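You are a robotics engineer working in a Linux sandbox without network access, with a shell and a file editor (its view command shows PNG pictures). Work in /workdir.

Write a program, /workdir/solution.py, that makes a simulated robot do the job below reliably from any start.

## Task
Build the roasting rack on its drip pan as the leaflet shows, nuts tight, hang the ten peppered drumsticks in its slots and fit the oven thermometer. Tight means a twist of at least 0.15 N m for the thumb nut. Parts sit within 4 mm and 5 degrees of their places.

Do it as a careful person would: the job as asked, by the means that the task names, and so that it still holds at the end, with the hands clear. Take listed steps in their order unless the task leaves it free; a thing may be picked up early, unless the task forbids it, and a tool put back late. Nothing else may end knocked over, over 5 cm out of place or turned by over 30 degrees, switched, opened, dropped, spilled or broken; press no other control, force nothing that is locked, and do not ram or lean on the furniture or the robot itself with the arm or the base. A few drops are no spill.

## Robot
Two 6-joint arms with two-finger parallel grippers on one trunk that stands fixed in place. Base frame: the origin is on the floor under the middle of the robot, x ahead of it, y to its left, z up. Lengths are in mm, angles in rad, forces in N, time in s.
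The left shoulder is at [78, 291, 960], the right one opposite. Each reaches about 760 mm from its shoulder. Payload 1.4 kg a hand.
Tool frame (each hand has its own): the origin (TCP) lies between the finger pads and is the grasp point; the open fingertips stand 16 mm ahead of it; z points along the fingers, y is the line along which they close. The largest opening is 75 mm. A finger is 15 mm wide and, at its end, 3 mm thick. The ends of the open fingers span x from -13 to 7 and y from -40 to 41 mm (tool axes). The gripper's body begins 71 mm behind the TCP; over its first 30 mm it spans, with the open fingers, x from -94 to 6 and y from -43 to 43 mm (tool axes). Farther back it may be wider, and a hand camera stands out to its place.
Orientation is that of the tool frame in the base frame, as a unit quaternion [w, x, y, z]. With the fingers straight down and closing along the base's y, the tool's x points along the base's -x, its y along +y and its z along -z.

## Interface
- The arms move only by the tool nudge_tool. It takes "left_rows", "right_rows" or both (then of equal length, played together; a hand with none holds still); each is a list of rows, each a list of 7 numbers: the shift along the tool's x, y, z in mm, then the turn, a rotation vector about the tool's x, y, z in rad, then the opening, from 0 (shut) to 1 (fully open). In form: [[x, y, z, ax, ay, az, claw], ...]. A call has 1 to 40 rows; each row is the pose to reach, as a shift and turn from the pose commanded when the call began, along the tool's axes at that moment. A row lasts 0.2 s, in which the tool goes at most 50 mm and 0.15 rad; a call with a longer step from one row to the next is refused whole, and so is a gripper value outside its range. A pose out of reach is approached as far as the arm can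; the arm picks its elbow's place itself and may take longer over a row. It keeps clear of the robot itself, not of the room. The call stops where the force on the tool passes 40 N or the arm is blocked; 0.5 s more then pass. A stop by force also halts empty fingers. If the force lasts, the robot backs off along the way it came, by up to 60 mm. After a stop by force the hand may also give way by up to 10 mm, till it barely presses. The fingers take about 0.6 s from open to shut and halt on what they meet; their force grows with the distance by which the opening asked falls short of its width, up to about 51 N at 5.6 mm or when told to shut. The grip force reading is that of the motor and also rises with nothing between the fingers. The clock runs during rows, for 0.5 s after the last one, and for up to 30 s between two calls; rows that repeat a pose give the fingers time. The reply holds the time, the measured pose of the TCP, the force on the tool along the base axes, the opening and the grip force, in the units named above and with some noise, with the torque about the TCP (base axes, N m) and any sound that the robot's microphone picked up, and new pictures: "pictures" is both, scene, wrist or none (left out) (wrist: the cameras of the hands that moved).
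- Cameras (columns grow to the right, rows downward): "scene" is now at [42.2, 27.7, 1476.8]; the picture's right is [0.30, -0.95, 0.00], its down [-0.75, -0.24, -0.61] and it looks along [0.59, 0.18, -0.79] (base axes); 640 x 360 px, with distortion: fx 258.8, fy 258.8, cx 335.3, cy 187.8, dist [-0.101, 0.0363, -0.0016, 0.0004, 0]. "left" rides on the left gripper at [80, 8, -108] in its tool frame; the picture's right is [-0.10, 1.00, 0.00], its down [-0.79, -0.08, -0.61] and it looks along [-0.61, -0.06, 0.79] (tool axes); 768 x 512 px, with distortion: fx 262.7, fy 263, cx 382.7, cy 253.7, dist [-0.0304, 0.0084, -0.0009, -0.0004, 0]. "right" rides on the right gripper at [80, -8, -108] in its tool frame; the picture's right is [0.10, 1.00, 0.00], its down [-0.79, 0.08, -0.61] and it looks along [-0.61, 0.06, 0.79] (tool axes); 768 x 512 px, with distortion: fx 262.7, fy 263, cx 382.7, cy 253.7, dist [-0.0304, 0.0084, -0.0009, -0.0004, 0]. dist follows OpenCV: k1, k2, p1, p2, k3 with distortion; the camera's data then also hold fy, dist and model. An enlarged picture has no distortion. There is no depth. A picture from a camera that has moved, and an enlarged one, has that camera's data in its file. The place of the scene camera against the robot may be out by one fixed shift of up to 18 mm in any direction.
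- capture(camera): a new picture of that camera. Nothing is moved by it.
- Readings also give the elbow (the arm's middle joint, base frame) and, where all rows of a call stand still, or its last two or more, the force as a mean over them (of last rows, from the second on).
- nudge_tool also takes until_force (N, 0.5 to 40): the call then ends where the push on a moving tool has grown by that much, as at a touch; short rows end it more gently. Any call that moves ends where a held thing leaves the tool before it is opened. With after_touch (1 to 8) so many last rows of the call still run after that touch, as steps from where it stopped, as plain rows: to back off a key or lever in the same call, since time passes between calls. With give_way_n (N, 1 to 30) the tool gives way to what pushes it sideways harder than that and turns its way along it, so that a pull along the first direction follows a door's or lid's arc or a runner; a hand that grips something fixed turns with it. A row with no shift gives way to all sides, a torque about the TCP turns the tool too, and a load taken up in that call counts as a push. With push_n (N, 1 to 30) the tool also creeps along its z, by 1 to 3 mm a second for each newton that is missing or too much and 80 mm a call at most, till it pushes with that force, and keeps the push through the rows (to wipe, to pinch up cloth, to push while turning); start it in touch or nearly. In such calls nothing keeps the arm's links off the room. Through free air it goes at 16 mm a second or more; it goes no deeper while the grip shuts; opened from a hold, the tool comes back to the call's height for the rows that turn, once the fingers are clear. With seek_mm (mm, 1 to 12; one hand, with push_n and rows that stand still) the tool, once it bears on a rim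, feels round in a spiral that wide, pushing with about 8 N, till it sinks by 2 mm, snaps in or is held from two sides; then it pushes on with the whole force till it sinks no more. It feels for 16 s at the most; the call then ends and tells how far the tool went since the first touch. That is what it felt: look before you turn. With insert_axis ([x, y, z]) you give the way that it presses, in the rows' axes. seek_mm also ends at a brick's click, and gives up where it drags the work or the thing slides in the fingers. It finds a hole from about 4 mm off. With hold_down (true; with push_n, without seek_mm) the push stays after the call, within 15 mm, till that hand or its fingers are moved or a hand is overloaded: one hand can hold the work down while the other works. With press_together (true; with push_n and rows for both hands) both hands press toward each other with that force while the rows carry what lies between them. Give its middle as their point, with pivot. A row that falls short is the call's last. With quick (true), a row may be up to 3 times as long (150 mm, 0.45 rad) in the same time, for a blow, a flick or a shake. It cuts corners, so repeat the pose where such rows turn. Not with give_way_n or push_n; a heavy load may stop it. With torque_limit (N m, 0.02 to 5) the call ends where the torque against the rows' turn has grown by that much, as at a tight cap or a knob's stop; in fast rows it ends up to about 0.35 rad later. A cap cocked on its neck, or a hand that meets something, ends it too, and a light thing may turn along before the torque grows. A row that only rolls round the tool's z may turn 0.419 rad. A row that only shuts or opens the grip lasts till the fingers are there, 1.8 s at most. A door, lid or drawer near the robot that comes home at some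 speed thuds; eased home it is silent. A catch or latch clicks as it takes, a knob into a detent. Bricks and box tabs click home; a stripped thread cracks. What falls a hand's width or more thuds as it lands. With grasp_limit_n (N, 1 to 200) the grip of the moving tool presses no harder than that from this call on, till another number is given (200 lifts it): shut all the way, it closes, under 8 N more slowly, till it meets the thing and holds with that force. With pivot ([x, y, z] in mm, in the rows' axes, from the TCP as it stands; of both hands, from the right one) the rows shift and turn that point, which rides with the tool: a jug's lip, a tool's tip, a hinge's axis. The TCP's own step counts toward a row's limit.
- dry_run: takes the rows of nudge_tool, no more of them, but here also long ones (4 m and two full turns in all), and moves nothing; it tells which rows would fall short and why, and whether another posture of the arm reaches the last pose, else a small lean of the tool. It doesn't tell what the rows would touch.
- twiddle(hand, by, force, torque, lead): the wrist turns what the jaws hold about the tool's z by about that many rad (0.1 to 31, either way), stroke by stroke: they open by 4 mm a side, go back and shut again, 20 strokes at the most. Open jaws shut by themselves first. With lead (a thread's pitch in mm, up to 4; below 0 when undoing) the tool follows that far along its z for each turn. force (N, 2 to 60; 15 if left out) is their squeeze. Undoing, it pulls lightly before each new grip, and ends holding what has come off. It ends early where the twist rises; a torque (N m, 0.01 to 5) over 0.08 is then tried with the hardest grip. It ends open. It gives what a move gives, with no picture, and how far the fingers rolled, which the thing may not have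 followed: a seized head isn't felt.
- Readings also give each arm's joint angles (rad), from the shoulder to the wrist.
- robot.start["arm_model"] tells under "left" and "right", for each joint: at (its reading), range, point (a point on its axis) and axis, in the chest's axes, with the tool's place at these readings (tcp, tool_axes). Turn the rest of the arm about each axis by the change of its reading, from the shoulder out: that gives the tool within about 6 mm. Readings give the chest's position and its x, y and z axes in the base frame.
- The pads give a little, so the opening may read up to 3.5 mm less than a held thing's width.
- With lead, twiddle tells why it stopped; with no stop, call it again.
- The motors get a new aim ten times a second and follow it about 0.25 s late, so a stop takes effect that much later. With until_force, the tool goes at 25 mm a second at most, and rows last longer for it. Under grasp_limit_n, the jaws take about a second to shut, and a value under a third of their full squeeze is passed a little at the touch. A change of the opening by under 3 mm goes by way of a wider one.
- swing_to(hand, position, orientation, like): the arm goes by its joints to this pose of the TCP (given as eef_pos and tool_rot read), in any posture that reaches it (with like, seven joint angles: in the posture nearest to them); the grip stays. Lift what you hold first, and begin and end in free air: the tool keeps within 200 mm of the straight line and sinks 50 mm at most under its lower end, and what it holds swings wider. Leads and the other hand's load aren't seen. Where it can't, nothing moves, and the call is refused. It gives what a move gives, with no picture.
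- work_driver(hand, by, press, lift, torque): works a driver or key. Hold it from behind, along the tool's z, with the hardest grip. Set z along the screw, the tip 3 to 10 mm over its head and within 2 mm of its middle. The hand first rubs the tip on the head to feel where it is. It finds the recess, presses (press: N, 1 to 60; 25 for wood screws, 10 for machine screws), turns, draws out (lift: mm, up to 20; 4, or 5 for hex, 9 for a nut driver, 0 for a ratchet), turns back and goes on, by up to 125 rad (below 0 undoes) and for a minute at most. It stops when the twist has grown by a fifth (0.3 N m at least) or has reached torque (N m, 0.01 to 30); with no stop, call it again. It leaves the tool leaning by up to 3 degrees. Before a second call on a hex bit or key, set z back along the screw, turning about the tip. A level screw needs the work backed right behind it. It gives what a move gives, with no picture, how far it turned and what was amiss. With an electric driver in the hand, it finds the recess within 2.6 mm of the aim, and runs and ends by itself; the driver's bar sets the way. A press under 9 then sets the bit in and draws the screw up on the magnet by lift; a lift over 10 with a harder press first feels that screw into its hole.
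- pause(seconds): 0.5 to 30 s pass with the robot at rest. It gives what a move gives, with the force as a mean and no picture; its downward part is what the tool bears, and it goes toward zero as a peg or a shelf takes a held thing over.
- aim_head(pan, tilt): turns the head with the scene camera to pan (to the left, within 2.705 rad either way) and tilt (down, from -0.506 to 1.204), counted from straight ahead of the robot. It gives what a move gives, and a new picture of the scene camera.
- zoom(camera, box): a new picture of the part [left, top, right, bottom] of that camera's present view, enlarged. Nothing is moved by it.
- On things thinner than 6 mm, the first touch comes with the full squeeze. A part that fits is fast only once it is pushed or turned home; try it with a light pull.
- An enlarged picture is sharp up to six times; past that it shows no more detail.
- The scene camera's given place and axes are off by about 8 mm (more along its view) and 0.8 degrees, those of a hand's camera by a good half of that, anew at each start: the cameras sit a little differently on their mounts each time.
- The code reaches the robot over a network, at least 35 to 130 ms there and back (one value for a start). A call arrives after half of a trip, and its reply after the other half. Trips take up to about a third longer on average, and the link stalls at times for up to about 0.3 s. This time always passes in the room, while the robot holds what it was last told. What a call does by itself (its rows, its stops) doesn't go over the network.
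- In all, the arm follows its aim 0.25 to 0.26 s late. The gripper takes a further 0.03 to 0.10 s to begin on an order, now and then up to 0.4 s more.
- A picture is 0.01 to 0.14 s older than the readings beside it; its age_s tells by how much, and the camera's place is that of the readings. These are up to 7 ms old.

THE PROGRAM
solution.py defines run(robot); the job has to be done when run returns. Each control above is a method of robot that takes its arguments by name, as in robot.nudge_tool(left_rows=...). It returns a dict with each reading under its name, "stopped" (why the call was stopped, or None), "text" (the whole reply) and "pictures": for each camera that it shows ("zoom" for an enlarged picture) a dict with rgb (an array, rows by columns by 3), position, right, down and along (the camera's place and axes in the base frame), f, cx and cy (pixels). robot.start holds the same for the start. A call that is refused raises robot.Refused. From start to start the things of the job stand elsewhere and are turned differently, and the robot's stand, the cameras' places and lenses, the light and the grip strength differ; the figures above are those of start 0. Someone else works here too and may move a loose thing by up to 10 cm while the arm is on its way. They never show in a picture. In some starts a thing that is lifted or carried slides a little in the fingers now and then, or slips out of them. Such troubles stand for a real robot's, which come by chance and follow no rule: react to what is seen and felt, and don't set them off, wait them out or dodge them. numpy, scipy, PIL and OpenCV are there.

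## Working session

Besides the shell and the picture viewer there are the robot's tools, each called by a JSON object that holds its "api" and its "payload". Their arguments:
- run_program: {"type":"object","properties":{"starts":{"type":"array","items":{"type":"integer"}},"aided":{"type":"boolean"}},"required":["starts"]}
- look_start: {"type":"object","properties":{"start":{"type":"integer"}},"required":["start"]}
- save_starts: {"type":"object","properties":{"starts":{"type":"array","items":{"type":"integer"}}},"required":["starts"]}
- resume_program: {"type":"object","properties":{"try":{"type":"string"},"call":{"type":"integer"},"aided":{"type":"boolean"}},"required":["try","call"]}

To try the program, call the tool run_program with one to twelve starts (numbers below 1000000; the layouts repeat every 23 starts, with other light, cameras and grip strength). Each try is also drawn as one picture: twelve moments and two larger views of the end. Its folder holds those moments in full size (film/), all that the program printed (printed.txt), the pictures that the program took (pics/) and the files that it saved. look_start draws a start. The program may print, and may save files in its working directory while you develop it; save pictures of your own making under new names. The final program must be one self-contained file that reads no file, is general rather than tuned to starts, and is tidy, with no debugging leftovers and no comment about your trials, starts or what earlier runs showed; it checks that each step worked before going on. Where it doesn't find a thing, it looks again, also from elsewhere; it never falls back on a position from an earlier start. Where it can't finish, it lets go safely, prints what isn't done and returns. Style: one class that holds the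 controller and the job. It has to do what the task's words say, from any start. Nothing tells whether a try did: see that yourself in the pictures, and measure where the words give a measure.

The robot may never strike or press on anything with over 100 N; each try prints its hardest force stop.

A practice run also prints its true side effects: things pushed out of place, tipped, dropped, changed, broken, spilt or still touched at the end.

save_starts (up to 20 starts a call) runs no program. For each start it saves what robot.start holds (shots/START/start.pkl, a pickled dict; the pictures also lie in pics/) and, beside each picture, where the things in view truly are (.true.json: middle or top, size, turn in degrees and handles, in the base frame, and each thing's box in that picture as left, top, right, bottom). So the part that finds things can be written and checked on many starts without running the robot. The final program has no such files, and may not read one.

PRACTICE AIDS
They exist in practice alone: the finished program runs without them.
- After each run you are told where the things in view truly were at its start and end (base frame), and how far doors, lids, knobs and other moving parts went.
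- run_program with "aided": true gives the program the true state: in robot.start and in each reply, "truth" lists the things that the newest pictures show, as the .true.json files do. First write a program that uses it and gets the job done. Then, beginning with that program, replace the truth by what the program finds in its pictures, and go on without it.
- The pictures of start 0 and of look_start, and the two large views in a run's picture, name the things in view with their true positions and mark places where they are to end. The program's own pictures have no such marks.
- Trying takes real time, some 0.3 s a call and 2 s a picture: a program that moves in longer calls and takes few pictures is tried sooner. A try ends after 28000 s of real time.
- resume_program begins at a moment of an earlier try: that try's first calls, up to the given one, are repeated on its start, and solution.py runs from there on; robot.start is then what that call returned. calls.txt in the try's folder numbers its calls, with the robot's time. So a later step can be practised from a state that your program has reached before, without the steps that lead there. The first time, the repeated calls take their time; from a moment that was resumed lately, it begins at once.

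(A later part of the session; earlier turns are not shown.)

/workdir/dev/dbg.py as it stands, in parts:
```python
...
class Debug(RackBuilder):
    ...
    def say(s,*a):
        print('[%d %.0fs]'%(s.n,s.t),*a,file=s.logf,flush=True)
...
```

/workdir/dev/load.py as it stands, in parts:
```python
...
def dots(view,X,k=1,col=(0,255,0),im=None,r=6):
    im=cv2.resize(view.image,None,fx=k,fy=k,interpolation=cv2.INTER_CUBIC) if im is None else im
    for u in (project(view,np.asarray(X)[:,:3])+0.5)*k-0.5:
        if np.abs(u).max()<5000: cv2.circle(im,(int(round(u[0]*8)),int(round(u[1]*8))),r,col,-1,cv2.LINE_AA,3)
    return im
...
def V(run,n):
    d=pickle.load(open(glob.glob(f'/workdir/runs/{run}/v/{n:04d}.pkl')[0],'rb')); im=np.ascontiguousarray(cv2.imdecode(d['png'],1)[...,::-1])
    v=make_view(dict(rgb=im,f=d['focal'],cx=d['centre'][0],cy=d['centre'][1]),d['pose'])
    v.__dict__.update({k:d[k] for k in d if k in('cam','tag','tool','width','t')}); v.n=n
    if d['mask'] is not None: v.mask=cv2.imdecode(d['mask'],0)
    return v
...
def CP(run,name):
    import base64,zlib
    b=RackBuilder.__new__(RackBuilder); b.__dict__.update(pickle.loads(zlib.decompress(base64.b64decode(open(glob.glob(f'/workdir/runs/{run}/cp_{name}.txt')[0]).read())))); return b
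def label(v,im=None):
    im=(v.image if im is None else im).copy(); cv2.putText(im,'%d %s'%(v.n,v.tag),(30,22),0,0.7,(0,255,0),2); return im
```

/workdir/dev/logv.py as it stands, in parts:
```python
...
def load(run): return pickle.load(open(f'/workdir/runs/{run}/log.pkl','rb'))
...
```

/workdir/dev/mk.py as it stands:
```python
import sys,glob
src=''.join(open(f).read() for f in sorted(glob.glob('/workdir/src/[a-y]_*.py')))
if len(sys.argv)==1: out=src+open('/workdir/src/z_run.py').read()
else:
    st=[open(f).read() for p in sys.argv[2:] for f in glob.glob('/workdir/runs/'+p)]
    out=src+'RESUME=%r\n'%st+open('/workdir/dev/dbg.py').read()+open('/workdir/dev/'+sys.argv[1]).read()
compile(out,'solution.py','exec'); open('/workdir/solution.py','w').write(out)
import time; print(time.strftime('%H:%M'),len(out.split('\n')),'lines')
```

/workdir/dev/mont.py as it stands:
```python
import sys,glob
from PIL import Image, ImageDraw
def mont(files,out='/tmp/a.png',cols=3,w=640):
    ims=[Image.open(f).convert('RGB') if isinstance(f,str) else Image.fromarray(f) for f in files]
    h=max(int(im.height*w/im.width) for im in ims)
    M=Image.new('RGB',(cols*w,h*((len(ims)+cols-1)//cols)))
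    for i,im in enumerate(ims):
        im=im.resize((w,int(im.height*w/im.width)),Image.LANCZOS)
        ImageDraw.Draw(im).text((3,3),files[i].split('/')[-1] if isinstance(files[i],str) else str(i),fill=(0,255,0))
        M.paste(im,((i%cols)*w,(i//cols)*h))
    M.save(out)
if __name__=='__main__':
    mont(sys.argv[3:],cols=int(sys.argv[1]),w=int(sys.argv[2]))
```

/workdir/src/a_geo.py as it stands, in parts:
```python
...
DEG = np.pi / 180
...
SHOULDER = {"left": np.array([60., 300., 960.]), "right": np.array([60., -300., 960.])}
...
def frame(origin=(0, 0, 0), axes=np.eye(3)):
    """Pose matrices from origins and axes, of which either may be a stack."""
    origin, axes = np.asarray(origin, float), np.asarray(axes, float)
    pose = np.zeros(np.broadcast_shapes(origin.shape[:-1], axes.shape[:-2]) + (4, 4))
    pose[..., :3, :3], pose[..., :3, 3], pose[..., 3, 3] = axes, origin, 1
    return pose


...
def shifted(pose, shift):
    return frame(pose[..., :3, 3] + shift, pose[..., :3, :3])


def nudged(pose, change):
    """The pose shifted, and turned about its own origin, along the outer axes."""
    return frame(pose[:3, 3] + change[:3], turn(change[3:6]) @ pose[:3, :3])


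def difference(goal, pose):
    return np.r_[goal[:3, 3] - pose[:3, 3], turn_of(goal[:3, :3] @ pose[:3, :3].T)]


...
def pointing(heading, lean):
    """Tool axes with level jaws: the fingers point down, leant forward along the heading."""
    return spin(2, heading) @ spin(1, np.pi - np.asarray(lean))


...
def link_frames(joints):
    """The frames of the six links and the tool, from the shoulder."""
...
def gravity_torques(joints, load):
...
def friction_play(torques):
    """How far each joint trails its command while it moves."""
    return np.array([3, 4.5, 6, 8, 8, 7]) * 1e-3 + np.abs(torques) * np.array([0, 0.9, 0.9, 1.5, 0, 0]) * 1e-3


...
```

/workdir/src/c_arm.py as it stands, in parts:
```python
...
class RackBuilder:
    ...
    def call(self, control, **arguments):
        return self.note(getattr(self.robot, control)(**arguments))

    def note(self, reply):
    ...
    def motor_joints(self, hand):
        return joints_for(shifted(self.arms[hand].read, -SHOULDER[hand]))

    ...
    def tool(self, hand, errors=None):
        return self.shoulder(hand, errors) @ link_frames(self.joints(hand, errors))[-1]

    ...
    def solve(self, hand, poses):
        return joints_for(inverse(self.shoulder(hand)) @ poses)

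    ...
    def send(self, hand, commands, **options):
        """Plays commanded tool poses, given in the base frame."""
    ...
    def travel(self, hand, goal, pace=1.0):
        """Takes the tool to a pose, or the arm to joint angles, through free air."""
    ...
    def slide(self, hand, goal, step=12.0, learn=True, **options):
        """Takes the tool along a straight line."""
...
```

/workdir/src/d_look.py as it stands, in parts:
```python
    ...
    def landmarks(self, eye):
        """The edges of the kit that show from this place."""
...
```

```bash
cd /workdir/runs; cat 007_start1/log.txt | cut -c1-200; grep -v look 007_start10/log.txt | tail -32 | cut -c1-200
```

```text
[5 11s] site [438.4  32.    0. ]
[21 22s]   look left 142 0.68 [-4.7  7.9  2.9] [-0.8  0.1  2. ]
[23 25s]   look left 130 0.80 [ 1.1 -3.9  0.2] [-0.3  0.2 -0.2]
[25 30s]   look left 199 0.69 [ 3.2 -2.1  0.4] [0.1 0.1 0.1]
[27 34s]   look left 87 0.81 [ 0.4 -0.7 -4.6] [ 0.   0.  -0.2]
[29 37s]   look left 156 0.79 [0.7 0.1 0.8] [ 0.2 -0.2  0.2]
[31 40s]   look left 104 0.71 [ 0.4  0.2 -0.7] [-0.1 -0.1  0. ]
[31 40s]   look left 392 0.93 [1.  1.  1.3] [-0.   0.2  0.3]
[31 40s] errors [-0.1 -1.3  0.8  0.9  0.9 -2.4] [ 5.7  6.3 -1.8  7.2  1.3 -3.7]
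[35 50s]   look right 120 0.74 [-3.9 11.4 -0.8] [ 2.4 -1.9 -2.6]
[37 54s]   look right 108 0.74 [-0.5  2.9 -0.7] [0.3 0.3 0.4]
[39 59s]   look right 167 0.66 [ 0.2 -0.  -0.1] [-0.   0.  -0.3]
[41 63s]   look right 119 0.74 [ 0.4 -1.7 -0.8] [-0.5 -0.4  0.3]
[43 65s]   look right 138 0.69 [-0.4  1.2  0.3] [0.2 0.2 0.1]
[43 65s]   look right 322 0.92 [ 2.7 -3.4  2.7] [-0.2 -0.1 -0. ]
[43 65s] errors [-0.4 -0.7  0.6 -1.8 -0.7  1.9] [-11.2   2.6   1.    2.    1.5   3.9]
[44 67s] CHECKPOINT ready 44
[46 71s] above right [ -34.9 -333.9  950.2] off [0.1 1.1 0.2] [0.1 0.1 0.3] lead [ -3. -11.   5.  -8.  11.  -4.] F [5.4 1.3 2.3] T [ 5.  8. -6.] w 35.9
[47 71s]   look right 48 0.86 [ 0.5 -0.1  1.3] [ 0.3 -0.1  0. ]
[48 71s] leg fit [0.4 0.8] 0.65
[49 73s] at right [ -32.8 -333.1  867.7] off [1.8 1.1 2.7] [ 0.4 -0.4 -0.1] lead [  5.   8.  11. -11.  17.   7.] F [ 1.1 -0.1  3.5] T [ 3. 14.  7.] w 35.9
[54 78s]   settle right 5 0.42
[54 78s] at right [ -34.9 -334.5  864.9] off [-0.3 -0.3 -0.1] [ 0.   0.1 -0.1] lead [  6. -13.   9.  -9.  10.   6.] F [ 5.1 -0.9  0.3] T [1. 9. 5.] w 35.9
[55 78s]   look right UNMATCHED
[56 79s] shut right [ -34.9 -334.   864.9] off [-0.3  0.2 -0.1] [-0.1  0.1 -0.1] lead [  4. -14.   9.  -9.   9.   4.] F [ 3.5 -1.   0.4] T [2. 2. 4.] w 10.9
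[57 79s]   look right UNMATCHED
[59 82s] lifted right [ -36.9 -334.2  920.8] lead [  8. -14. -19.  11.  12.   8.] F [-1.4 -0.6 -4.1] T [ 0. -9. -1.] w 10.9
[60 85s] over right [-148.   -41.   920.2] off [-4.6  3.8  1.4] [0.3 0.1 0.5] lead [ -2.  10. -15.   5.  13.   1.] F [-2.7 -6.6 -2.4] T [8. 4. 6.] w 10.9
[61 85s]   look right UNMATCHED
[62 86s] over right [-144.8  -46.3  899.3] off [-1.4 -1.5 -0.5] [-0.5  0.3 -0.1] lead [ -7.   8.  11. -19.  11.  -5.] F [-0.8  0.2  1.9] T [-2.  9. -6.] w 10.9
[67 91s]   settle right 5 2.91
[68 91s]   look right 105 0.61 [-1.4 -4.1 -0.8] [-0.5 -0.  -0.1]
[74 96s]   settle right 5 0.91
[77 99s] in 0 right [-143.1  -43.4  895.8] off [0.3 1.4 2. ] [ 0.3 -0.3  0. ] lead [ -5.  11.   7. -11.  -5.   4.] F [-2.1 -3.8 -0.1] T [ -8. -10.   6.] w 10.9
[78 100s] in -4 right [-142.8  -43.5  895.6] off [0.6 1.3 5.8] [ 0.2 -0.3  0.2] lead [ -5.  14.  18. -27.  -6.   1.] F [0.6 3.7 5.7] T [-13.  13.   0.] w 10.9
[79 102s] in -10 right [-142.9  -43.6  895.4] off [ 0.5  1.2 11.6] [ 0.3 -0.4  0.1] lead [ -5.  25.  28. -45.  -7.   6.] F [ 0.7  3.8 10.1] T [-12.  21.  -3.] w 10.9
[80 103s] in -18 right [-143.2  -43.6  895.2] off [ 0.3  1.2 19.4] [ 0.6 -0.6  0.2] lead [ -6.  41.  38. -65.  -7.   7.] F [-0.6  2.7 15.1] T [-17.  37.  -4.] w 10.9
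[81 106s] in -24 right [-143.3  -43.7  894.8] off [ 0.1  1.  25. ] [ 0.7 -0.7  0.5] lead [ -6.  55.  43. -78.  -6.  12.] F [-2.7 -1.4 16.1] T [-24.  37.  -4.] w 10.9
[82 108s] in -28 right [-142.7  -43.6  894.7] off [ 0.8  1.2 28.9] [ 1.  -0.9  0.6] lead [ -4.  65.  44. -82.  -5.  17.] F [-1.3  1.  18.1] T [-26.  45. -11.] w 10.9
[83 110s] in -32 right [-142.6  -43.2  894.3] off [ 0.8  1.6 32.5] [ 1.1 -1.2  0.9] lead [ -6.  73.  48. -89.  11.  21.] F [-2.4  1.8 21.4] T [-27.  59. -10.] w 10.9
[84 113s] in -36 right [-140.9  -42.9  894.1] off [ 2.5  1.9 36.3] [ 1.2 -1.9  0.8] lead [ -6.  82.  49. -90.   2.  21.] F [-3.5 -3.1 19.5] T [-27.  54.   4.] w 10.9
[85 113s]   look right 108 0.61 [ 0.3 -0.2  0.2] [-0.  -0.1 -0. ]
[87 114s] relax right [-140.3  -43.1  895.4] lead [ -3. -12. -10.   7.  12.   6.] F [-1.  -1.4 -1.9] T [ 9. -2.  1.] w 10.9
[88 116s] open right [-140.3  -42.9  895.5] lead [ -3. -12. -10.   7.  12.   6.] F [ 0.6  0.7 -0.7] T [7. 7. 6.] w 35.9
[90 118s]   look right 181 0.85 [ 0.4 -1.1 -0.6] [-0.3  0.  -0. ]
[92 119s] CHECKPOINT leg 92
[92 119s] before swing right [-139.5  -45.8  980.3] lead [ -0.  -8. -16.   9.  14.  10.] F [ 0.4 -0.7 -3.5] T [9. 3. 6.] w 35.9
[93 120s] after swing right [-138.9  -46.1  980.2] off [ 0.7 -0.2 -0.1] [-0.1  0.  -0.2] lead [ 1. -3.  3. -3.  1. -0.] F [-0.3  2.2  0.8] T [-3.  1. -5.] w 35.9
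[94 121s] test right [-118.2  -25.9 1003.7] off [0.6 0.2 3.5] [ 0.4 -0.5 -0.4] lead [ -4.  13. -13.   9.  -9.  -7.] F [-4.5 -5.6 -3.6] T [ 4. -9. -5.] w 35.9
[95 123s] test right [-134.9  -45.3  982.5] off [ 3.4  0.6 -1.2] [ 0.1 -0.2 -0. ] lead [  9. -14.   7.  -2.  12.  11.] F [4.6 5.2 2.8] T [-4. 11.  7.] w 35.9
[96 124s] test right [-113.6  -25.2 1005.4] off [1.3 0.1 3. ] [ 0.3 -0.3 -0.2] lead [-3.  9. -9.  6. -7. -3.] F [-3.8 -5.2 -3.9] T [ 6. -9. -9.] w 35.9
[5 11s] site [484.9 -27.7   0. ]
[29 37s] errors [-0.2 -1.   0.8 -2.4 -0.6  1. ] [-13.   -9.   -0.1   2.1  -0.9   4.1]
[43 66s] errors [-0.1 -1.   0.9  1.8  1.2 -1. ] [ 3.8 -2.2 -0.8 -4.6  1.7  5.1]
[44 68s] CHECKPOINT ready 44
[46 72s] above right [ -34.1 -334.2  948.3] off [ 0.9  0.8 -1.7] [-0.1 -0.   0. ] lead [ -6. -14.   3.  -9.  11.  -8.] F [ 4.9 -0.5  2. ] T [9. 7. 2.] w 36.1
[48 72s] leg fit [0.2 1. ] 0.782608695652174
[49 75s] at right [ -34.8 -336.3  867.3] off [ 0.  -2.4  2.3] [-0.2 -0.1 -0.3] lead [ -2.  14.   8. -16.   8.  -7.] F [ 0.7 -0.2  2.4] T [8. 8. 1.] w 36.1
[54 80s]   settle right 5 1.62
[54 80s] at right [ -34.5 -332.8  866.1] off [0.3 1.1 1.1] [ 0.4 -0.3  0.1] lead [  6. -15.   4. -11.  -2.   3.] F [ 7.4 -1.8 -0.5] T [ -7.  11. -11.] w 36.1
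[56 81s] shut right [ -34.2 -333.   866.3] off [0.6 1.  1.3] [ 0.3 -0.3 -0.3] lead [  4. -15.   4. -10.  -5.  -2.] F [ 3.4 -1.4  0.6] T [-4.  6. -1.] w 11.0
[59 84s] lifted right [ -37.5 -332.4  922.5] lead [  7. -14. -21.  12.   1.   6.] F [ 3.  -0.3 -3.6] T [ -8. -17.  -2.] w 11.0
[60 87s] over right [-142.3  -44.3  919.7] off [-0.1 -0.1 -1.1] [-0.3  0.2  0.1] lead [ 5.  8.  7.  8. 13.  5.] F [0.1 0.3 1.4] T [ 5. -1.  3.] w 11.0
[62 89s] over right [-142.8  -44.7  902.5] off [-0.5 -0.5  0.7] [-0.6  0.2  0.1] lead [  3.   4.  17. -27.  -7.   7.] F [ 0.5 -0.1  3.3] T [-11.   4.   5.] w 11.0
[67 94s]   settle right 5 0.63
[74 99s]   settle right 5 1.02
[77 102s] in 0 right [-142.3  -43.4  897.1] off [-0.1  0.8  1.3] [ 0.2 -0.  -0. ] lead [  5.   9.   9. -16.  10.  -5.] F [2.5 1.3 2.2] T [-6. 16.  1.] w 11.0
[78 103s] in -4 right [-143.   -43.6  893.1] off [-0.8  0.6  1.2] [-0.1 -0.   0.2] lead [ -1.   9.   9. -18.   8.  -3.] F [-0.4 -0.1  1. ] T [ 0. 14.  0.] w 11.0
[79 104s] in -10 right [-141.4  -44.9  887.7] off [ 0.8 -0.6  1.9] [ 0. -0.  0.] lead [  2.  10.  10. -19.  -6.  -0.] F [1.  0.5 2.8] T [-15.   5.  -3.] w 11.0
[80 106s] in -18 right [-143.1  -43.8  879.4] off [-0.9  0.4  1.6] [-0.1 -0.1 -0.1] lead [  3.  11.   7. -19.   5.   2.] F [ 1.6 -0.9  0. ] T [1. 7. 8.] w 11.0
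[81 107s] in -24 right [-141.8  -45.   873.4] off [ 0.4 -0.7  1.6] [-0.1 -0.  -0.1] lead [  1.  10.   9. -20.  -8.  -3.] F [-0.1  1.2  2. ] T [-10.   2.  -6.] w 11.0
[82 108s] in -28 right [-142.   -44.2  869.9] off [0.3 0.  2. ] [-0.1  0.1  0.1] lead [  7.   8.  14. -24.  -7.  -0.] F [2.  2.6 4.1] T [-26.  13. -11.] w 11.0
[83 109s] in -32 right [-142.4  -43.7  869.7] off [-0.2  0.5  5.9] [-0.3  0.1  0.1] lead [  4.  13.  24. -42. -10.   6.] F [ 1.4 -0.3  5.8] T [-19.  24.   3.] w 11.0
[84 111s] in -36 right [-141.6  -44.1  869.3] off [0.6 0.1 9.4] [-0.2  0.1  0.4] lead [  1.  20.  31. -52.  -6.   4.] F [0.3 2.7 9. ] T [-31.  35.  -7.] w 11.0
[87 112s] relax right [-141.2  -44.7  870.5] lead [  1. -15. -11.   4.  -5.   2.] F [-1.9 -1.2 -4. ] T [  9. -10.  -5.] w 11.0
[88 113s] open right [-141.1  -44.3  871.2] lead [  1. -13. -11.   4.  -5.   0.] F [-0.6  0.7 -2.3] T [-4.  1. -4.] w 36.1
[92 117s] CHECKPOINT leg 92
[92 117s] before swing right [-139.6  -42.7  957.5] lead [  2. -14.  -8.   8.  -6.  -0.] F [-0.7  0.9 -3.1] T [  2. -10.  -1.] w 36.1
[93 118s] after swing right [-140.9  -40.9  957.4] off [-1.3  1.8 -0.1] [0.1 0.  0.3] lead [-2. -1. -0.  1. -0. -0.] F [0.4 0.8 1.5] T [-3.  3.  0.] w 36.1
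[94 119s] test right [-120.   -20.9  977.3] off [ 0.9 -0.  -0.1] [ 0.4 -0.2 -0. ] lead [  9.  12. -17.  19.  12.   8.] F [-3.1 -5.9 -3.6] T [ 6. -9.  4.] w 36.1
[95 121s] test right [-141.2  -39.2  959.2] off [-1.2  1.7  1.8] [ 0.1 -0.1  0.1] lead [ -3. -13.  11. -19.  -8.  -7.] F [5.2 6.1 3.3] T [-7.  8. -6.] w 36.1
[96 122s] test right [-121.3  -18.6  979.7] off [-0.1  0.7  0.5] [ 0.2 -0.2 -0.1] lead [  5.  11. -12.  12.   8.   3.] F [-4.2 -6.6 -3.5] T [12. -7. 11.] w 36.1
```

```bash
cd /workdir/dev; python - <<'E'
from load import *
r='007_start1'; b=CP(r,'ready'); ims=[]
for n in (47,48,57,58,61,68,69,76,86):
    v=V(r,n); im=label(v)
    if v.focal<300: im=dots(v,b.landmarks(v.pose[:3,3]),im=im)
    if v.mask is not None: im[v.mask>0]=im[v.mask>0]//2+np.uint8([0,0,60])
    ims.append(im)
mont(ims,'/tmp/a.png',3,640)
E
```

```text
(no output)
```

View /tmp/a.png

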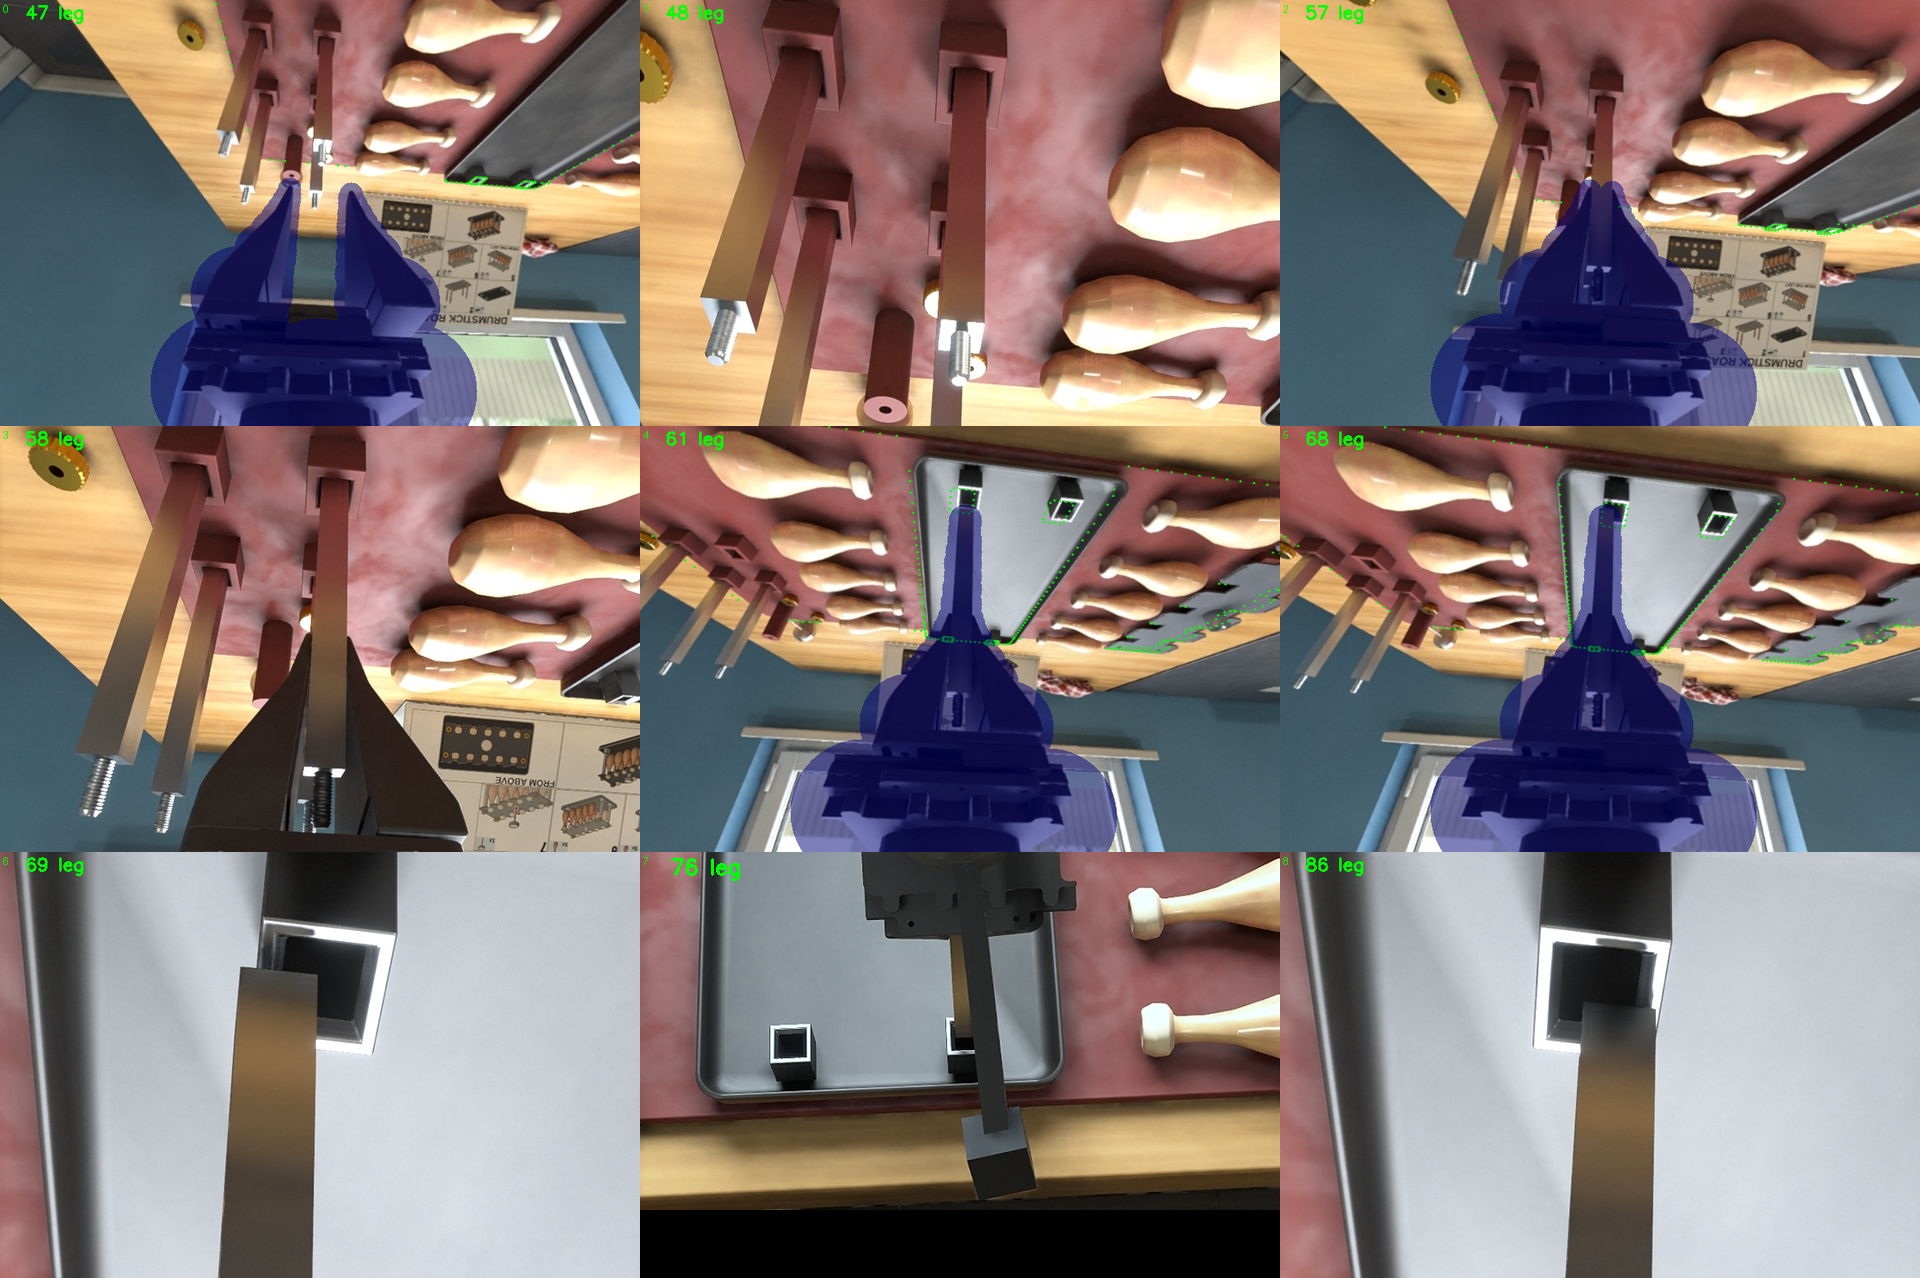

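```bash
cd /workdir/dev; cat > x2.py <<'E'
def experiment(s):
    h='right'; a=s.arms[h]; out=[]
    T=s.tool(h); T[2,3]=1010; s.slide(h,T,step=30)
    def go(tag,Q,**k):
        r=s.send(h,shifted(link_frames(np.array(Q))[-1],SHOULDER[h]),**k)
        j=np.array(r[h+'_joint angles']); out.append((tag,Q[-1],s.motor_joints(h),np.array([j[0],j[1],j[3],j[4],j[5]-np.pi/2,j[6]]),s.t))
    for pose in (frame((400,-200,990),pointing(0.3,25*DEG)),frame((600,-250,980),pointing(0.1,50*DEG))):
        s.travel(h,pose); q=s.solve(h,pose)
        go('pre',[q-0.02,q-0.04]); go('pre',[q-0.02,q-0.01,q])
        for k in range(1,13): go('up',[q+k*0.001])
        for k in range(3):
            r=s.call('pause',seconds=1.5); go('wait',[q+0.012])
        for k in range(1,26): go('down',[q+0.012-k*0.002])
        for k in range(3): go('fast',[q-0.04,q-0.04,q])
        for k in range(3): go('slow',[q-0.04,q-0.04,q-0.012,q-0.006,q-0.003,q])
        for k in range(3): go('slowdn',[q+0.04,q+0.04,q+0.012,q+0.006,q+0.003,q])
        b=friction_play(gravity_torques(q,0))
        for k in range(3): go('dither',[q+b*m*(1 if k<2 else -1) for m in (3,-2.5,2.2,-2,1.8,-1.6,1.4,-1.2,1,0)])
    pickle.dump(out,open('out.pkl','wb'))
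E
python mk.py x2.py
```

```text
20:02 933 lines
```

{"api": "run_program", "payload": {"starts": [1]}}

```text
start 1: the program ran to its end; ended at 134 s after 117 calls; force stops 0; side effects: none; picture: runs/008_start1/film.png
truly, at the start (base frame, mm): rack leg middle [405.0, -305.0, 833.0], turned -90.0 degrees; rack leg middle [405.0, -370.0, 833.0], turned -90.0 degrees; rack leg middle [470.0, -305.0, 833.0], turned -90.0 degrees; rack leg middle [470.0, -370.0, 833.0], turned -90.0 degrees; slotted plate middle [440.0, 395.0, 777.0], turned -90.0 degrees; chicken drumstick middle [299.0, 231.0, 766.0], turned 94.0 degrees; chicken drumstick middle [374.0, 231.0, 766.0], turned 87.0 degrees; chicken drumstick middle [438.0, 231.0, 766.0], turned 92.0 degrees; chicken drumstick middle [512.0, 231.0, 766.0], turned 86.0 degrees; chicken drumstick middle [575.0, 231.0, 766.0], turned 93.0 degrees; chicken drumstick middle [300.0, -171.0, 766.0], turned -92.0 degrees; chicken drumstick middle [374.0, -171.0, 766.0], turned -86.0 degrees; chicken drumstick middle [437.0, -171.0, 766.0], turned -93.0 degrees; chicken drumstick middle [512.0, -171.0, 766.0], turned -87.0 degrees; chicken drumstick middle [575.0, -171.0, 766.0], turned -94.0 degrees; oven thermometer middle [609.0, -346.0, 762.0], turned 93.0 degrees
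truly, at the end (base frame, mm): rack leg middle [405.0, -305.0, 833.0], turned -90.0 degrees; rack leg middle [405.0, -370.0, 833.0], turned -90.0 degrees; rack leg middle [470.0, -305.0, 833.0], turned -90.0 degrees; rack leg middle [470.0, -370.0, 833.0], turned -90.0 degrees; slotted plate middle [440.0, 395.0, 777.0], turned -90.0 degrees; chicken drumstick middle [299.0, 231.0, 766.0], turned 94.0 degrees; chicken drumstick middle [374.0, 231.0, 766.0], turned 87.0 degrees; chicken drumstick middle [438.0, 231.0, 766.0], turned 92.0 degrees; chicken drumstick middle [512.0, 231.0, 766.0], turned 86.0 degrees; chicken drumstick middle [575.0, 231.0, 766.0], turned 93.0 degrees; chicken drumstick middle [300.0, -171.0, 766.0], turned -92.0 degrees; chicken drumstick middle [374.0, -171.0, 766.0], turned -86.0 degrees; chicken drumstick middle [437.0, -171.0, 766.0], turned -93.0 degrees; chicken drumstick middle [512.0, -171.0, 766.0], turned -87.0 degrees; chicken drumstick middle [575.0, -171.0, 766.0], turned -94.0 degrees; oven thermometer middle [609.0, -346.0, 762.0], turned 93.0 degrees
```

```bash
cd /workdir/dev; python - <<'E'
from load import *
np.set_printoptions(precision=1,suppress=True,linewidth=170,formatter={'float':lambda v:'%5.1f'%v})
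o=pickle.load(open('/workdir/runs/008_start1/out.pkl','rb')); n=len(o)//2
for i in range(1,n):
    print('%-6s'%o[i][0],*[str(((o[k+i][2]+o[k+i][3])/2-o[k+1][1])*1000)+' c%4.0f'%((o[k+i][1]-o[k+1][1])[0]*1000) for k in (0,n)])
E
```

```text
pre    [ -6.4 -14.9  -1.1 -10.0 -13.4 -12.2] c   0 [ -3.6 -12.1  -4.2 -10.6  -8.7  -9.0] c   0
up     [ -7.4 -11.2  -0.9  -5.5 -15.1 -11.7] c   1 [ -1.8 -10.9  -2.5  -9.6  -8.6  -9.4] c   1
up     [ -6.2 -12.2   0.6  -6.9 -13.3  -8.5] c   2 [ -1.8 -11.2   3.1  -9.7  -9.0 -10.2] c   2
up     [ -0.6  -4.5  -0.4  -4.0  -4.6  -5.8] c   3 [ -2.3  -9.9   3.3  -7.9 -10.3 -10.1] c   3
up     [ -1.8  -6.0   0.8  -5.2  -5.7  -6.1] c   4 [ -0.0  -9.5   4.9  -7.2  -9.4  -8.2] c   4
up     [  0.6  -5.3   2.5  -5.2  -5.4  -4.3] c   5 [  0.1  -9.3   6.5  -6.1  -9.3  -8.1] c   5
up     [ -0.3  -1.4   1.7  -0.4  -5.7  -3.0] c   6 [  0.5  -9.6  12.1  -6.2  -7.7  -7.3] c   6
up     [  0.6  -1.1   3.6   0.0  -5.6  -1.6] c   7 [  0.5  -7.4  12.2  -0.5  -8.3  -8.1] c   7
up     [  0.7  -1.3   4.0  -0.2  -5.6  -1.6] c   8 [  2.9  -7.3  13.1  -1.0  -6.1  -6.2] c   8
up     [  1.7   0.6   9.7   0.3  -4.2   1.4] c   9 [  2.8  -7.8  17.8  -3.3  -7.6  -6.2] c   9
up     [  1.8  -0.6  10.4   0.3  -4.2   1.5] c  10 [  4.9  -5.8  16.3  -1.5   0.3   0.9] c  10
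up     [  7.2   1.2   9.6   1.7   2.4   1.6] c  11 [  6.0  -0.5  16.7   4.2   0.9   2.8] c  11
up     [  6.9   1.2   9.9   1.4   1.3   1.5] c  12 [  7.2  -0.7  17.0   3.6   1.1   2.9] c  12
wait   [  7.0   0.8  10.7   0.9   1.3   1.6] c  12 [  7.4  -0.2  16.1   4.9   1.2   3.1] c  12
wait   [  8.1   0.7  12.2   0.5   1.4   2.8] c  12 [  7.4  -0.1  16.4   4.5   1.2   3.1] c  12
wait   [  8.2   1.2  12.1   1.2   1.3   2.8] c  12 [  7.7  -0.6  17.8   3.5   1.4   3.8] c  12
down   [  8.2   1.2  12.2   1.0   1.3   2.8] c  10 [  7.6  -0.6  17.7   3.7   1.3   3.7] c  10
down   [  6.0   1.8  11.1   3.1   0.9   1.9] c   8 [  5.6  -0.9  17.8   2.8  -0.3   3.0] c   8
down   [  3.7   1.5  11.7   2.8  -0.0   4.1] c   6 [  3.3  -0.8  17.3   3.2  -2.9   3.0] c   6
down   [  3.4   1.6  10.4   3.0  -0.1   2.8] c   4 [  3.8  -1.2  17.9  -0.1  -1.4   3.3] c   4
down   [  3.4   0.9  11.3   1.8  -0.0   2.8] c   2 [  2.9  -0.9  16.7  -0.2  -2.1   2.7] c   2
down   [  3.3   0.7   7.6   2.2   1.0   1.6] c   0 [  2.2  -0.7  14.6  -1.2  -1.8   3.4] c   0
down   [ -0.5   1.2   4.9  -0.3  -2.0   2.0] c  -2 [  1.8  -0.6  13.0  -2.1  -2.1   3.1] c  -2
down   [ -3.7   1.8   2.7   0.3  -2.6   0.4] c  -4 [ -0.4  -0.7   4.4  -1.5  -2.9   2.2] c  -4
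down   [ -5.6   0.9   3.8  -0.9  -5.2  -3.7] c  -6 [ -3.3  -0.6   5.1  -5.9  -4.0  -0.8] c  -6
down   [ -6.5   0.1   2.6  -2.5  -4.2  -6.4] c  -8 [ -6.5  -2.2  -0.7 -16.0  -8.6  -4.1] c  -8
down   [ -7.2  -0.2  -7.2  -3.9  -4.1  -9.3] c -10 [ -8.5  -1.3  -0.3 -15.2  -9.4  -4.8] c -10
down   [ -8.8  -1.3  -6.4  -8.0  -3.8  -9.5] c -12 [ -9.1  -1.3  -0.7 -16.0 -10.8  -5.1] c -12
down   [-10.4  -1.1  -6.6  -8.0  -4.0  -9.9] c -14 [-11.6  -2.7  -1.4 -18.0 -12.0  -6.8] c -14
down   [-17.4  -2.6  -6.5  -8.3 -14.5 -14.4] c -16 [-13.8  -2.2  -3.9 -16.6 -14.0  -8.6] c -16
down   [-16.2  -6.4  -6.5 -12.1 -12.7 -13.4] c -18 [-15.6  -1.8  -5.6 -15.2 -15.6 -10.1] c -18
down   [-17.7  -8.2  -5.5 -17.7 -13.8 -15.9] c -20 [-15.6  -3.3  -2.9 -21.0 -15.1 -12.9] c -20
down   [-17.8  -8.3 -14.5 -19.4 -14.5 -18.6] c -22 [-18.5  -2.3 -10.7 -19.9 -18.5 -13.4] c -22
down   [-18.4  -8.1 -16.4 -19.6 -14.7 -19.1] c -24 [-22.4  -4.7 -16.1 -20.9 -21.0 -20.4] c -24
down   [-26.1 -12.9 -17.5 -25.0 -23.1 -24.0] c -26 [-24.1  -6.2 -15.8 -21.1 -24.4 -20.4] c -26
down   [-26.6 -12.9 -17.6 -24.0 -23.3 -24.4] c -28 [-27.2 -11.8 -16.2 -31.3 -27.6 -20.0] c -28
down   [-27.8 -17.0 -18.6 -29.2 -24.2 -27.4] c -30 [-27.8 -11.6 -21.8 -31.0 -27.2 -25.6] c -30
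down   [-28.2 -16.8 -20.7 -29.2 -24.3 -27.7] c -32 [-32.7 -13.2 -22.2 -35.5 -34.0 -25.3] c -32
down   [-29.7 -24.0 -20.5 -32.7 -25.5 -32.5] c -34 [-32.6 -12.9 -26.4 -33.5 -32.9 -25.2] c -34
down   [-31.8 -24.2 -25.8 -33.1 -28.0 -31.4] c -36 [-32.9 -14.7 -26.9 -36.4 -32.3 -31.1] c -36
down   [-35.1 -25.8 -25.4 -36.5 -31.0 -35.8] c -38 [-37.3 -18.3 -29.5 -37.2 -40.9 -32.5] c -38
fast   [-10.2 -11.7  -3.7 -12.2 -13.7 -12.0] c   0 [ -6.6 -14.6  -3.8 -16.9 -12.6 -11.1] c   0
fast   [-11.4 -12.9  -5.1 -16.2 -15.1 -14.9] c   0 [ -4.7 -12.9  -6.0 -17.8 -14.8  -9.6] c   0
fast   [ -8.5 -14.9   5.0 -25.8 -11.2  -9.1] c   0 [ -6.9 -10.5 -13.1 -11.2 -13.9  -7.5] c   0
slow   [ -6.1  -9.8  -3.5 -13.6  -9.7 -10.7] c   0 [ -6.6  -8.2  -6.5  -7.9 -15.6 -10.0] c   0
slow   [ -4.4 -13.8   4.8 -11.4 -11.8  -9.2] c   0 [ -3.7 -10.0  -1.2  -8.7 -11.2  -2.8] c   0
slow   [ -4.2  -7.4  -5.0  -5.5  -9.7  -7.2] c   0 [ -4.9 -11.6  -2.9 -10.0 -13.0  -9.5] c   0
slowdn [  1.5  15.1   8.2  10.1   1.9   3.1] c   0 [  0.7  23.3  11.1   3.3   0.2   6.4] c   0
slowdn [  3.5  13.0  10.2   6.5   5.3   0.4] c   0 [  3.1  20.0  12.8  -0.3   2.0   7.9] c   0
slowdn [  3.4  17.6   9.3   8.6  10.6   1.9] c   0 [  3.2  20.2  10.4   4.4   5.3   6.2] c   0
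dither [ -1.7   1.2   4.6  -4.1  -3.5  -3.3] c   0 [ -3.7   0.5   7.1  -2.9 -12.0  -4.0] c   0
dither [ -6.3   3.3  -0.6   5.3  -8.8  -8.0] c   0 [ -3.2   0.8  13.5  -9.1  -8.7  -2.6] c   0
dither [ -3.4   2.7   1.6  -0.3  -1.7  -3.0] c   0 [ -4.7   3.7   3.7  -6.4 -10.9  -4.7] c   0
```

```bash
cd /workdir/dev; python - <<'E'
from load import *
np.set_printoptions(precision=1,suppress=True,linewidth=170,formatter={'float':lambda v:'%5.1f'%v})
o=pickle.load(open('/workdir/runs/008_start1/out.pkl','rb')); n=len(o)//2
F=lambda q:link_frames(q)[-1]
for i in list(range(1,20))+list(range(30,n)):
    print('%-6s'%o[i][0],*[str((difference(F(o[k+i][2]),F(o[k+1][1])))*[1,1,1,1e3,1e3,1e3])+str((difference(F(o[k+i][1]),F(o[k+1][1])))[:3]) for k in (0,)],'%.1f'%(o[i][4]-o[i-1][4]))
E
```

```text
pre    [  2.1  -0.0   5.9  12.9 -23.2  10.5][  0.0   0.0   0.0] 1.2
up     [  1.5  -0.3   4.6  14.0 -14.7   9.0][ -0.5   0.1  -0.7] 0.8
up     [  1.3  -0.0   4.5  12.8 -16.8   6.6][ -1.0   0.2  -1.4] 0.7
up     [  0.8   0.4   2.0   3.1  -8.0   6.8][ -1.5   0.3  -2.1] 0.8
up     [  0.8   0.3   2.1   5.3  -9.6   7.2][ -2.0   0.4  -2.8] 0.7
up     [  0.3   0.8   1.5   5.0  -7.7   7.3][ -2.5   0.5  -3.5] 0.8
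up     [ -0.6   0.8  -0.2   4.2   0.5   5.3][ -3.0   0.6  -4.2] 0.8
up     [ -0.9   0.7  -0.6   4.4   2.5   3.4][ -3.4   0.7  -4.9] 0.7
up     [ -1.0   0.7  -0.7   4.4   2.5   3.4][ -3.9   0.7  -5.6] 0.8
up     [ -2.6   0.8  -3.1   1.2  10.4   3.0][ -4.4   0.8  -6.3] 0.8
up     [ -2.7   0.8  -3.1   1.2  10.4   3.0][ -4.9   0.9  -7.0] 0.7
up     [ -3.2   1.6  -3.3  -5.7  11.3   5.6][ -5.4   1.0  -7.7] 0.8
up     [ -3.2   1.7  -3.4  -3.8  11.6   6.0][ -6.0   1.1  -8.4] 0.8
wait   [ -3.4   1.7  -3.6  -3.8  11.6   6.0][ -6.0   1.1  -8.4] 2.8
wait   [ -3.5   1.8  -3.8  -3.8  11.6   6.0][ -6.0   1.1  -8.4] 2.8
wait   [ -3.7   1.8  -4.1  -4.1  13.5   6.1][ -6.0   1.1  -8.4] 2.8
down   [ -3.7   1.8  -4.2  -4.1  13.5   6.1][ -4.9   0.9  -7.0] 0.8
down   [ -3.7   1.1  -4.1  -4.0  15.9   3.9][ -3.9   0.7  -5.6] 0.9
down   [ -3.7   0.6  -4.2  -3.2  16.1   0.1][ -3.0   0.6  -4.2] 0.7
down   [  4.5  -3.2   3.4  11.4 -15.1   2.4][  7.6  -1.8  11.6] 0.8
down   [  5.2  -3.0   5.2  13.1 -23.2   0.5][  8.6  -2.0  13.1] 0.7
down   [  6.2  -3.2   5.5  13.5 -29.0   2.2][  9.5  -2.2  14.6] 0.8
down   [  8.5  -2.5   8.6  16.6 -39.3   4.8][ 10.4  -2.5  16.1] 0.9
down   [  9.1  -2.8   9.1  16.9 -41.2   4.8][ 11.3  -2.8  17.6] 0.8
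down   [ 10.6  -3.7  11.7  24.2 -50.4   6.0][ 12.2  -3.0  19.1] 0.8
down   [ 10.7  -4.0  11.7  24.2 -50.4   6.0][ 13.1  -3.3  20.6] 0.8
down   [ 12.1  -4.3  13.9  25.8 -61.0   6.3][ 14.0  -3.6  22.2] 0.7
down   [ 12.7  -4.4  14.5  26.1 -62.9   6.2][ 14.9  -3.8  23.7] 0.8
down   [ 13.0  -4.5  17.2  28.7 -72.8  10.5][ 15.7  -4.1  25.3] 0.8
down   [ 14.4  -4.6  19.2  32.0 -78.7   9.1][ 16.6  -4.4  26.8] 0.8
down   [ 15.3  -5.3  19.7  34.2 -82.8  11.6][ 17.5  -4.7  28.4] 0.8
fast   [  3.8  -0.8   5.9  14.0 -25.0   6.6][  0.0   0.0   0.0] 1.1
fast   [  5.0  -1.0   7.2  16.5 -31.0   9.1][  0.0   0.0   0.0] 1.2
fast   [  4.7  -0.2   5.3  15.7 -33.1   4.7][  0.0   0.0   0.0] 1.2
slow   [  4.0  -0.0   5.3  11.7 -25.3   8.1][  0.0   0.0   0.0] 1.7
slow   [  1.2   0.2   3.7  12.4 -16.9   8.5][  0.0   0.0   0.0] 1.8
slow   [  2.2   0.3   4.4  10.6 -15.2   6.2][  0.0   0.0   0.0] 1.7
slowdn [ -3.9  -0.6  -7.8  -9.5  31.8  -0.8][  0.0   0.0   0.0] 1.8
slowdn [ -3.6  -0.7  -7.7 -13.1  26.9   0.4][  0.0   0.0   0.0] 1.8
slowdn [ -3.4  -1.6  -9.0 -19.1  30.3  -3.0][  0.0   0.0   0.0] 1.7
dither [ -0.0  -0.3  -1.4   0.5   1.9   2.6][  0.0   0.0   0.0] 2.8
dither [ -0.7  -1.4  -1.4   2.7  10.6   5.3][  0.0   0.0   0.0] 2.8
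dither [  0.1  -1.0  -1.3  -1.3   4.1  -0.0][  0.0   0.0   0.0] 2.7
```

```bash
cd /workdir/dev; cat > x2.py <<'E'
def experiment(s):
    h='right'; a=s.arms[h]; out=[]
    T=s.tool(h); T[2,3]=1010; s.slide(h,T,step=30)
    def go(tag,P,**k):
        r=s.send(h,P,**k); m=s.robot.pause(seconds=0.5); s.note(m)
        s.say('%-6s'%tag,'cmd',difference(P[-1],T)*[1,1,1,1e3,1e3,1e3],'at',difference(a.read,T)*[1,1,1,1e3,1e3,1e3],'F',np.array(m[h+'_mean force']),'T',(a.torque*100).round())
    np.set_printoptions(formatter={'float':lambda v:'%5.1f'%v})
    pose=frame((400,-300,990),pointing(0,0*DEG))
    s.travel(h,pose); q=s.solve(h,pose); b=friction_play(gravity_torques(q,0))
    P=shifted(link_frames(np.array([q+b*m for m in (3,-2.5,2.2,-2,1.8,-1.6,1.4,-1.2,1,0)]))[-1],SHOULDER[h]); T=P[-1]
    go('dith',P)
    for k in range(3): go('same',[T])
    for k in range(1,7): go('tiny',[shifted(T,(0,0,0.01*k))])
    for k in range(1,11): go('y',[shifted(T,(0,0.25*k,0))])
    for k in range(1,4): go('y0',[shifted(T,(0,0.01*k,0))])
    for k in range(1,13): go('rz',[nudged(T,np.array([0,0,0,0,0,0.001*k]))])
    for k in range(2): go('many',[shifted(T,(0,0,0.01*(k%2))) for k in range(15)])
    for k in range(5): go('big',[shifted(T,(0,0,20)),T,T])
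E
python mk.py x2.py
```

```text
20:06 932 lines
```

{"api": "run_program", "payload": {"starts": [1], "aided": true}}

```text
start 1: the program ran to its end; ended at 90 s after 86 calls; force stops 0; side effects: none; picture: runs/009_start1/film.png
truly, at the start (base frame, mm): rack leg middle [405.0, -305.0, 833.0], turned -90.0 degrees; rack leg middle [405.0, -370.0, 833.0], turned -90.0 degrees; rack leg middle [470.0, -305.0, 833.0], turned -90.0 degrees; rack leg middle [470.0, -370.0, 833.0], turned -90.0 degrees; slotted plate middle [440.0, 395.0, 777.0], turned -90.0 degrees; chicken drumstick middle [299.0, 231.0, 766.0], turned 94.0 degrees; chicken drumstick middle [374.0, 231.0, 766.0], turned 87.0 degrees; chicken drumstick middle [438.0, 231.0, 766.0], turned 92.0 degrees; chicken drumstick middle [512.0, 231.0, 766.0], turned 86.0 degrees; chicken drumstick middle [575.0, 231.0, 766.0], turned 93.0 degrees; chicken drumstick middle [300.0, -171.0, 766.0], turned -92.0 degrees; chicken drumstick middle [374.0, -171.0, 766.0], turned -86.0 degrees; chicken drumstick middle [437.0, -171.0, 766.0], turned -93.0 degrees; chicken drumstick middle [512.0, -171.0, 766.0], turned -87.0 degrees; chicken drumstick middle [575.0, -171.0, 766.0], turned -94.0 degrees; oven thermometer middle [609.0, -346.0, 762.0], turned 93.0 degrees
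truly, at the end (base frame, mm): rack leg middle [405.0, -305.0, 833.0], turned -90.0 degrees; rack leg middle [405.0, -370.0, 833.0], turned -90.0 degrees; rack leg middle [470.0, -305.0, 833.0], turned -90.0 degrees; rack leg middle [470.0, -370.0, 833.0], turned -90.0 degrees; slotted plate middle [440.0, 395.0, 777.0], turned -90.0 degrees; chicken drumstick middle [299.0, 231.0, 766.0], turned 94.0 degrees; chicken drumstick middle [374.0, 231.0, 766.0], turned 87.0 degrees; chicken drumstick middle [438.0, 231.0, 766.0], turned 92.0 degrees; chicken drumstick middle [512.0, 231.0, 766.0], turned 86.0 degrees; chicken drumstick middle [575.0, 231.0, 766.0], turned 93.0 degrees; chicken drumstick middle [300.0, -171.0, 766.0], turned -92.0 degrees; chicken drumstick middle [374.0, -171.0, 766.0], turned -86.0 degrees; chicken drumstick middle [437.0, -171.0, 766.0], turned -93.0 degrees; chicken drumstick middle [512.0, -171.0, 766.0], turned -87.0 degrees; chicken drumstick middle [575.0, -171.0, 766.0], turned -94.0 degrees; oven thermometer middle [609.0, -346.0, 762.0], turned 93.0 degrees
```

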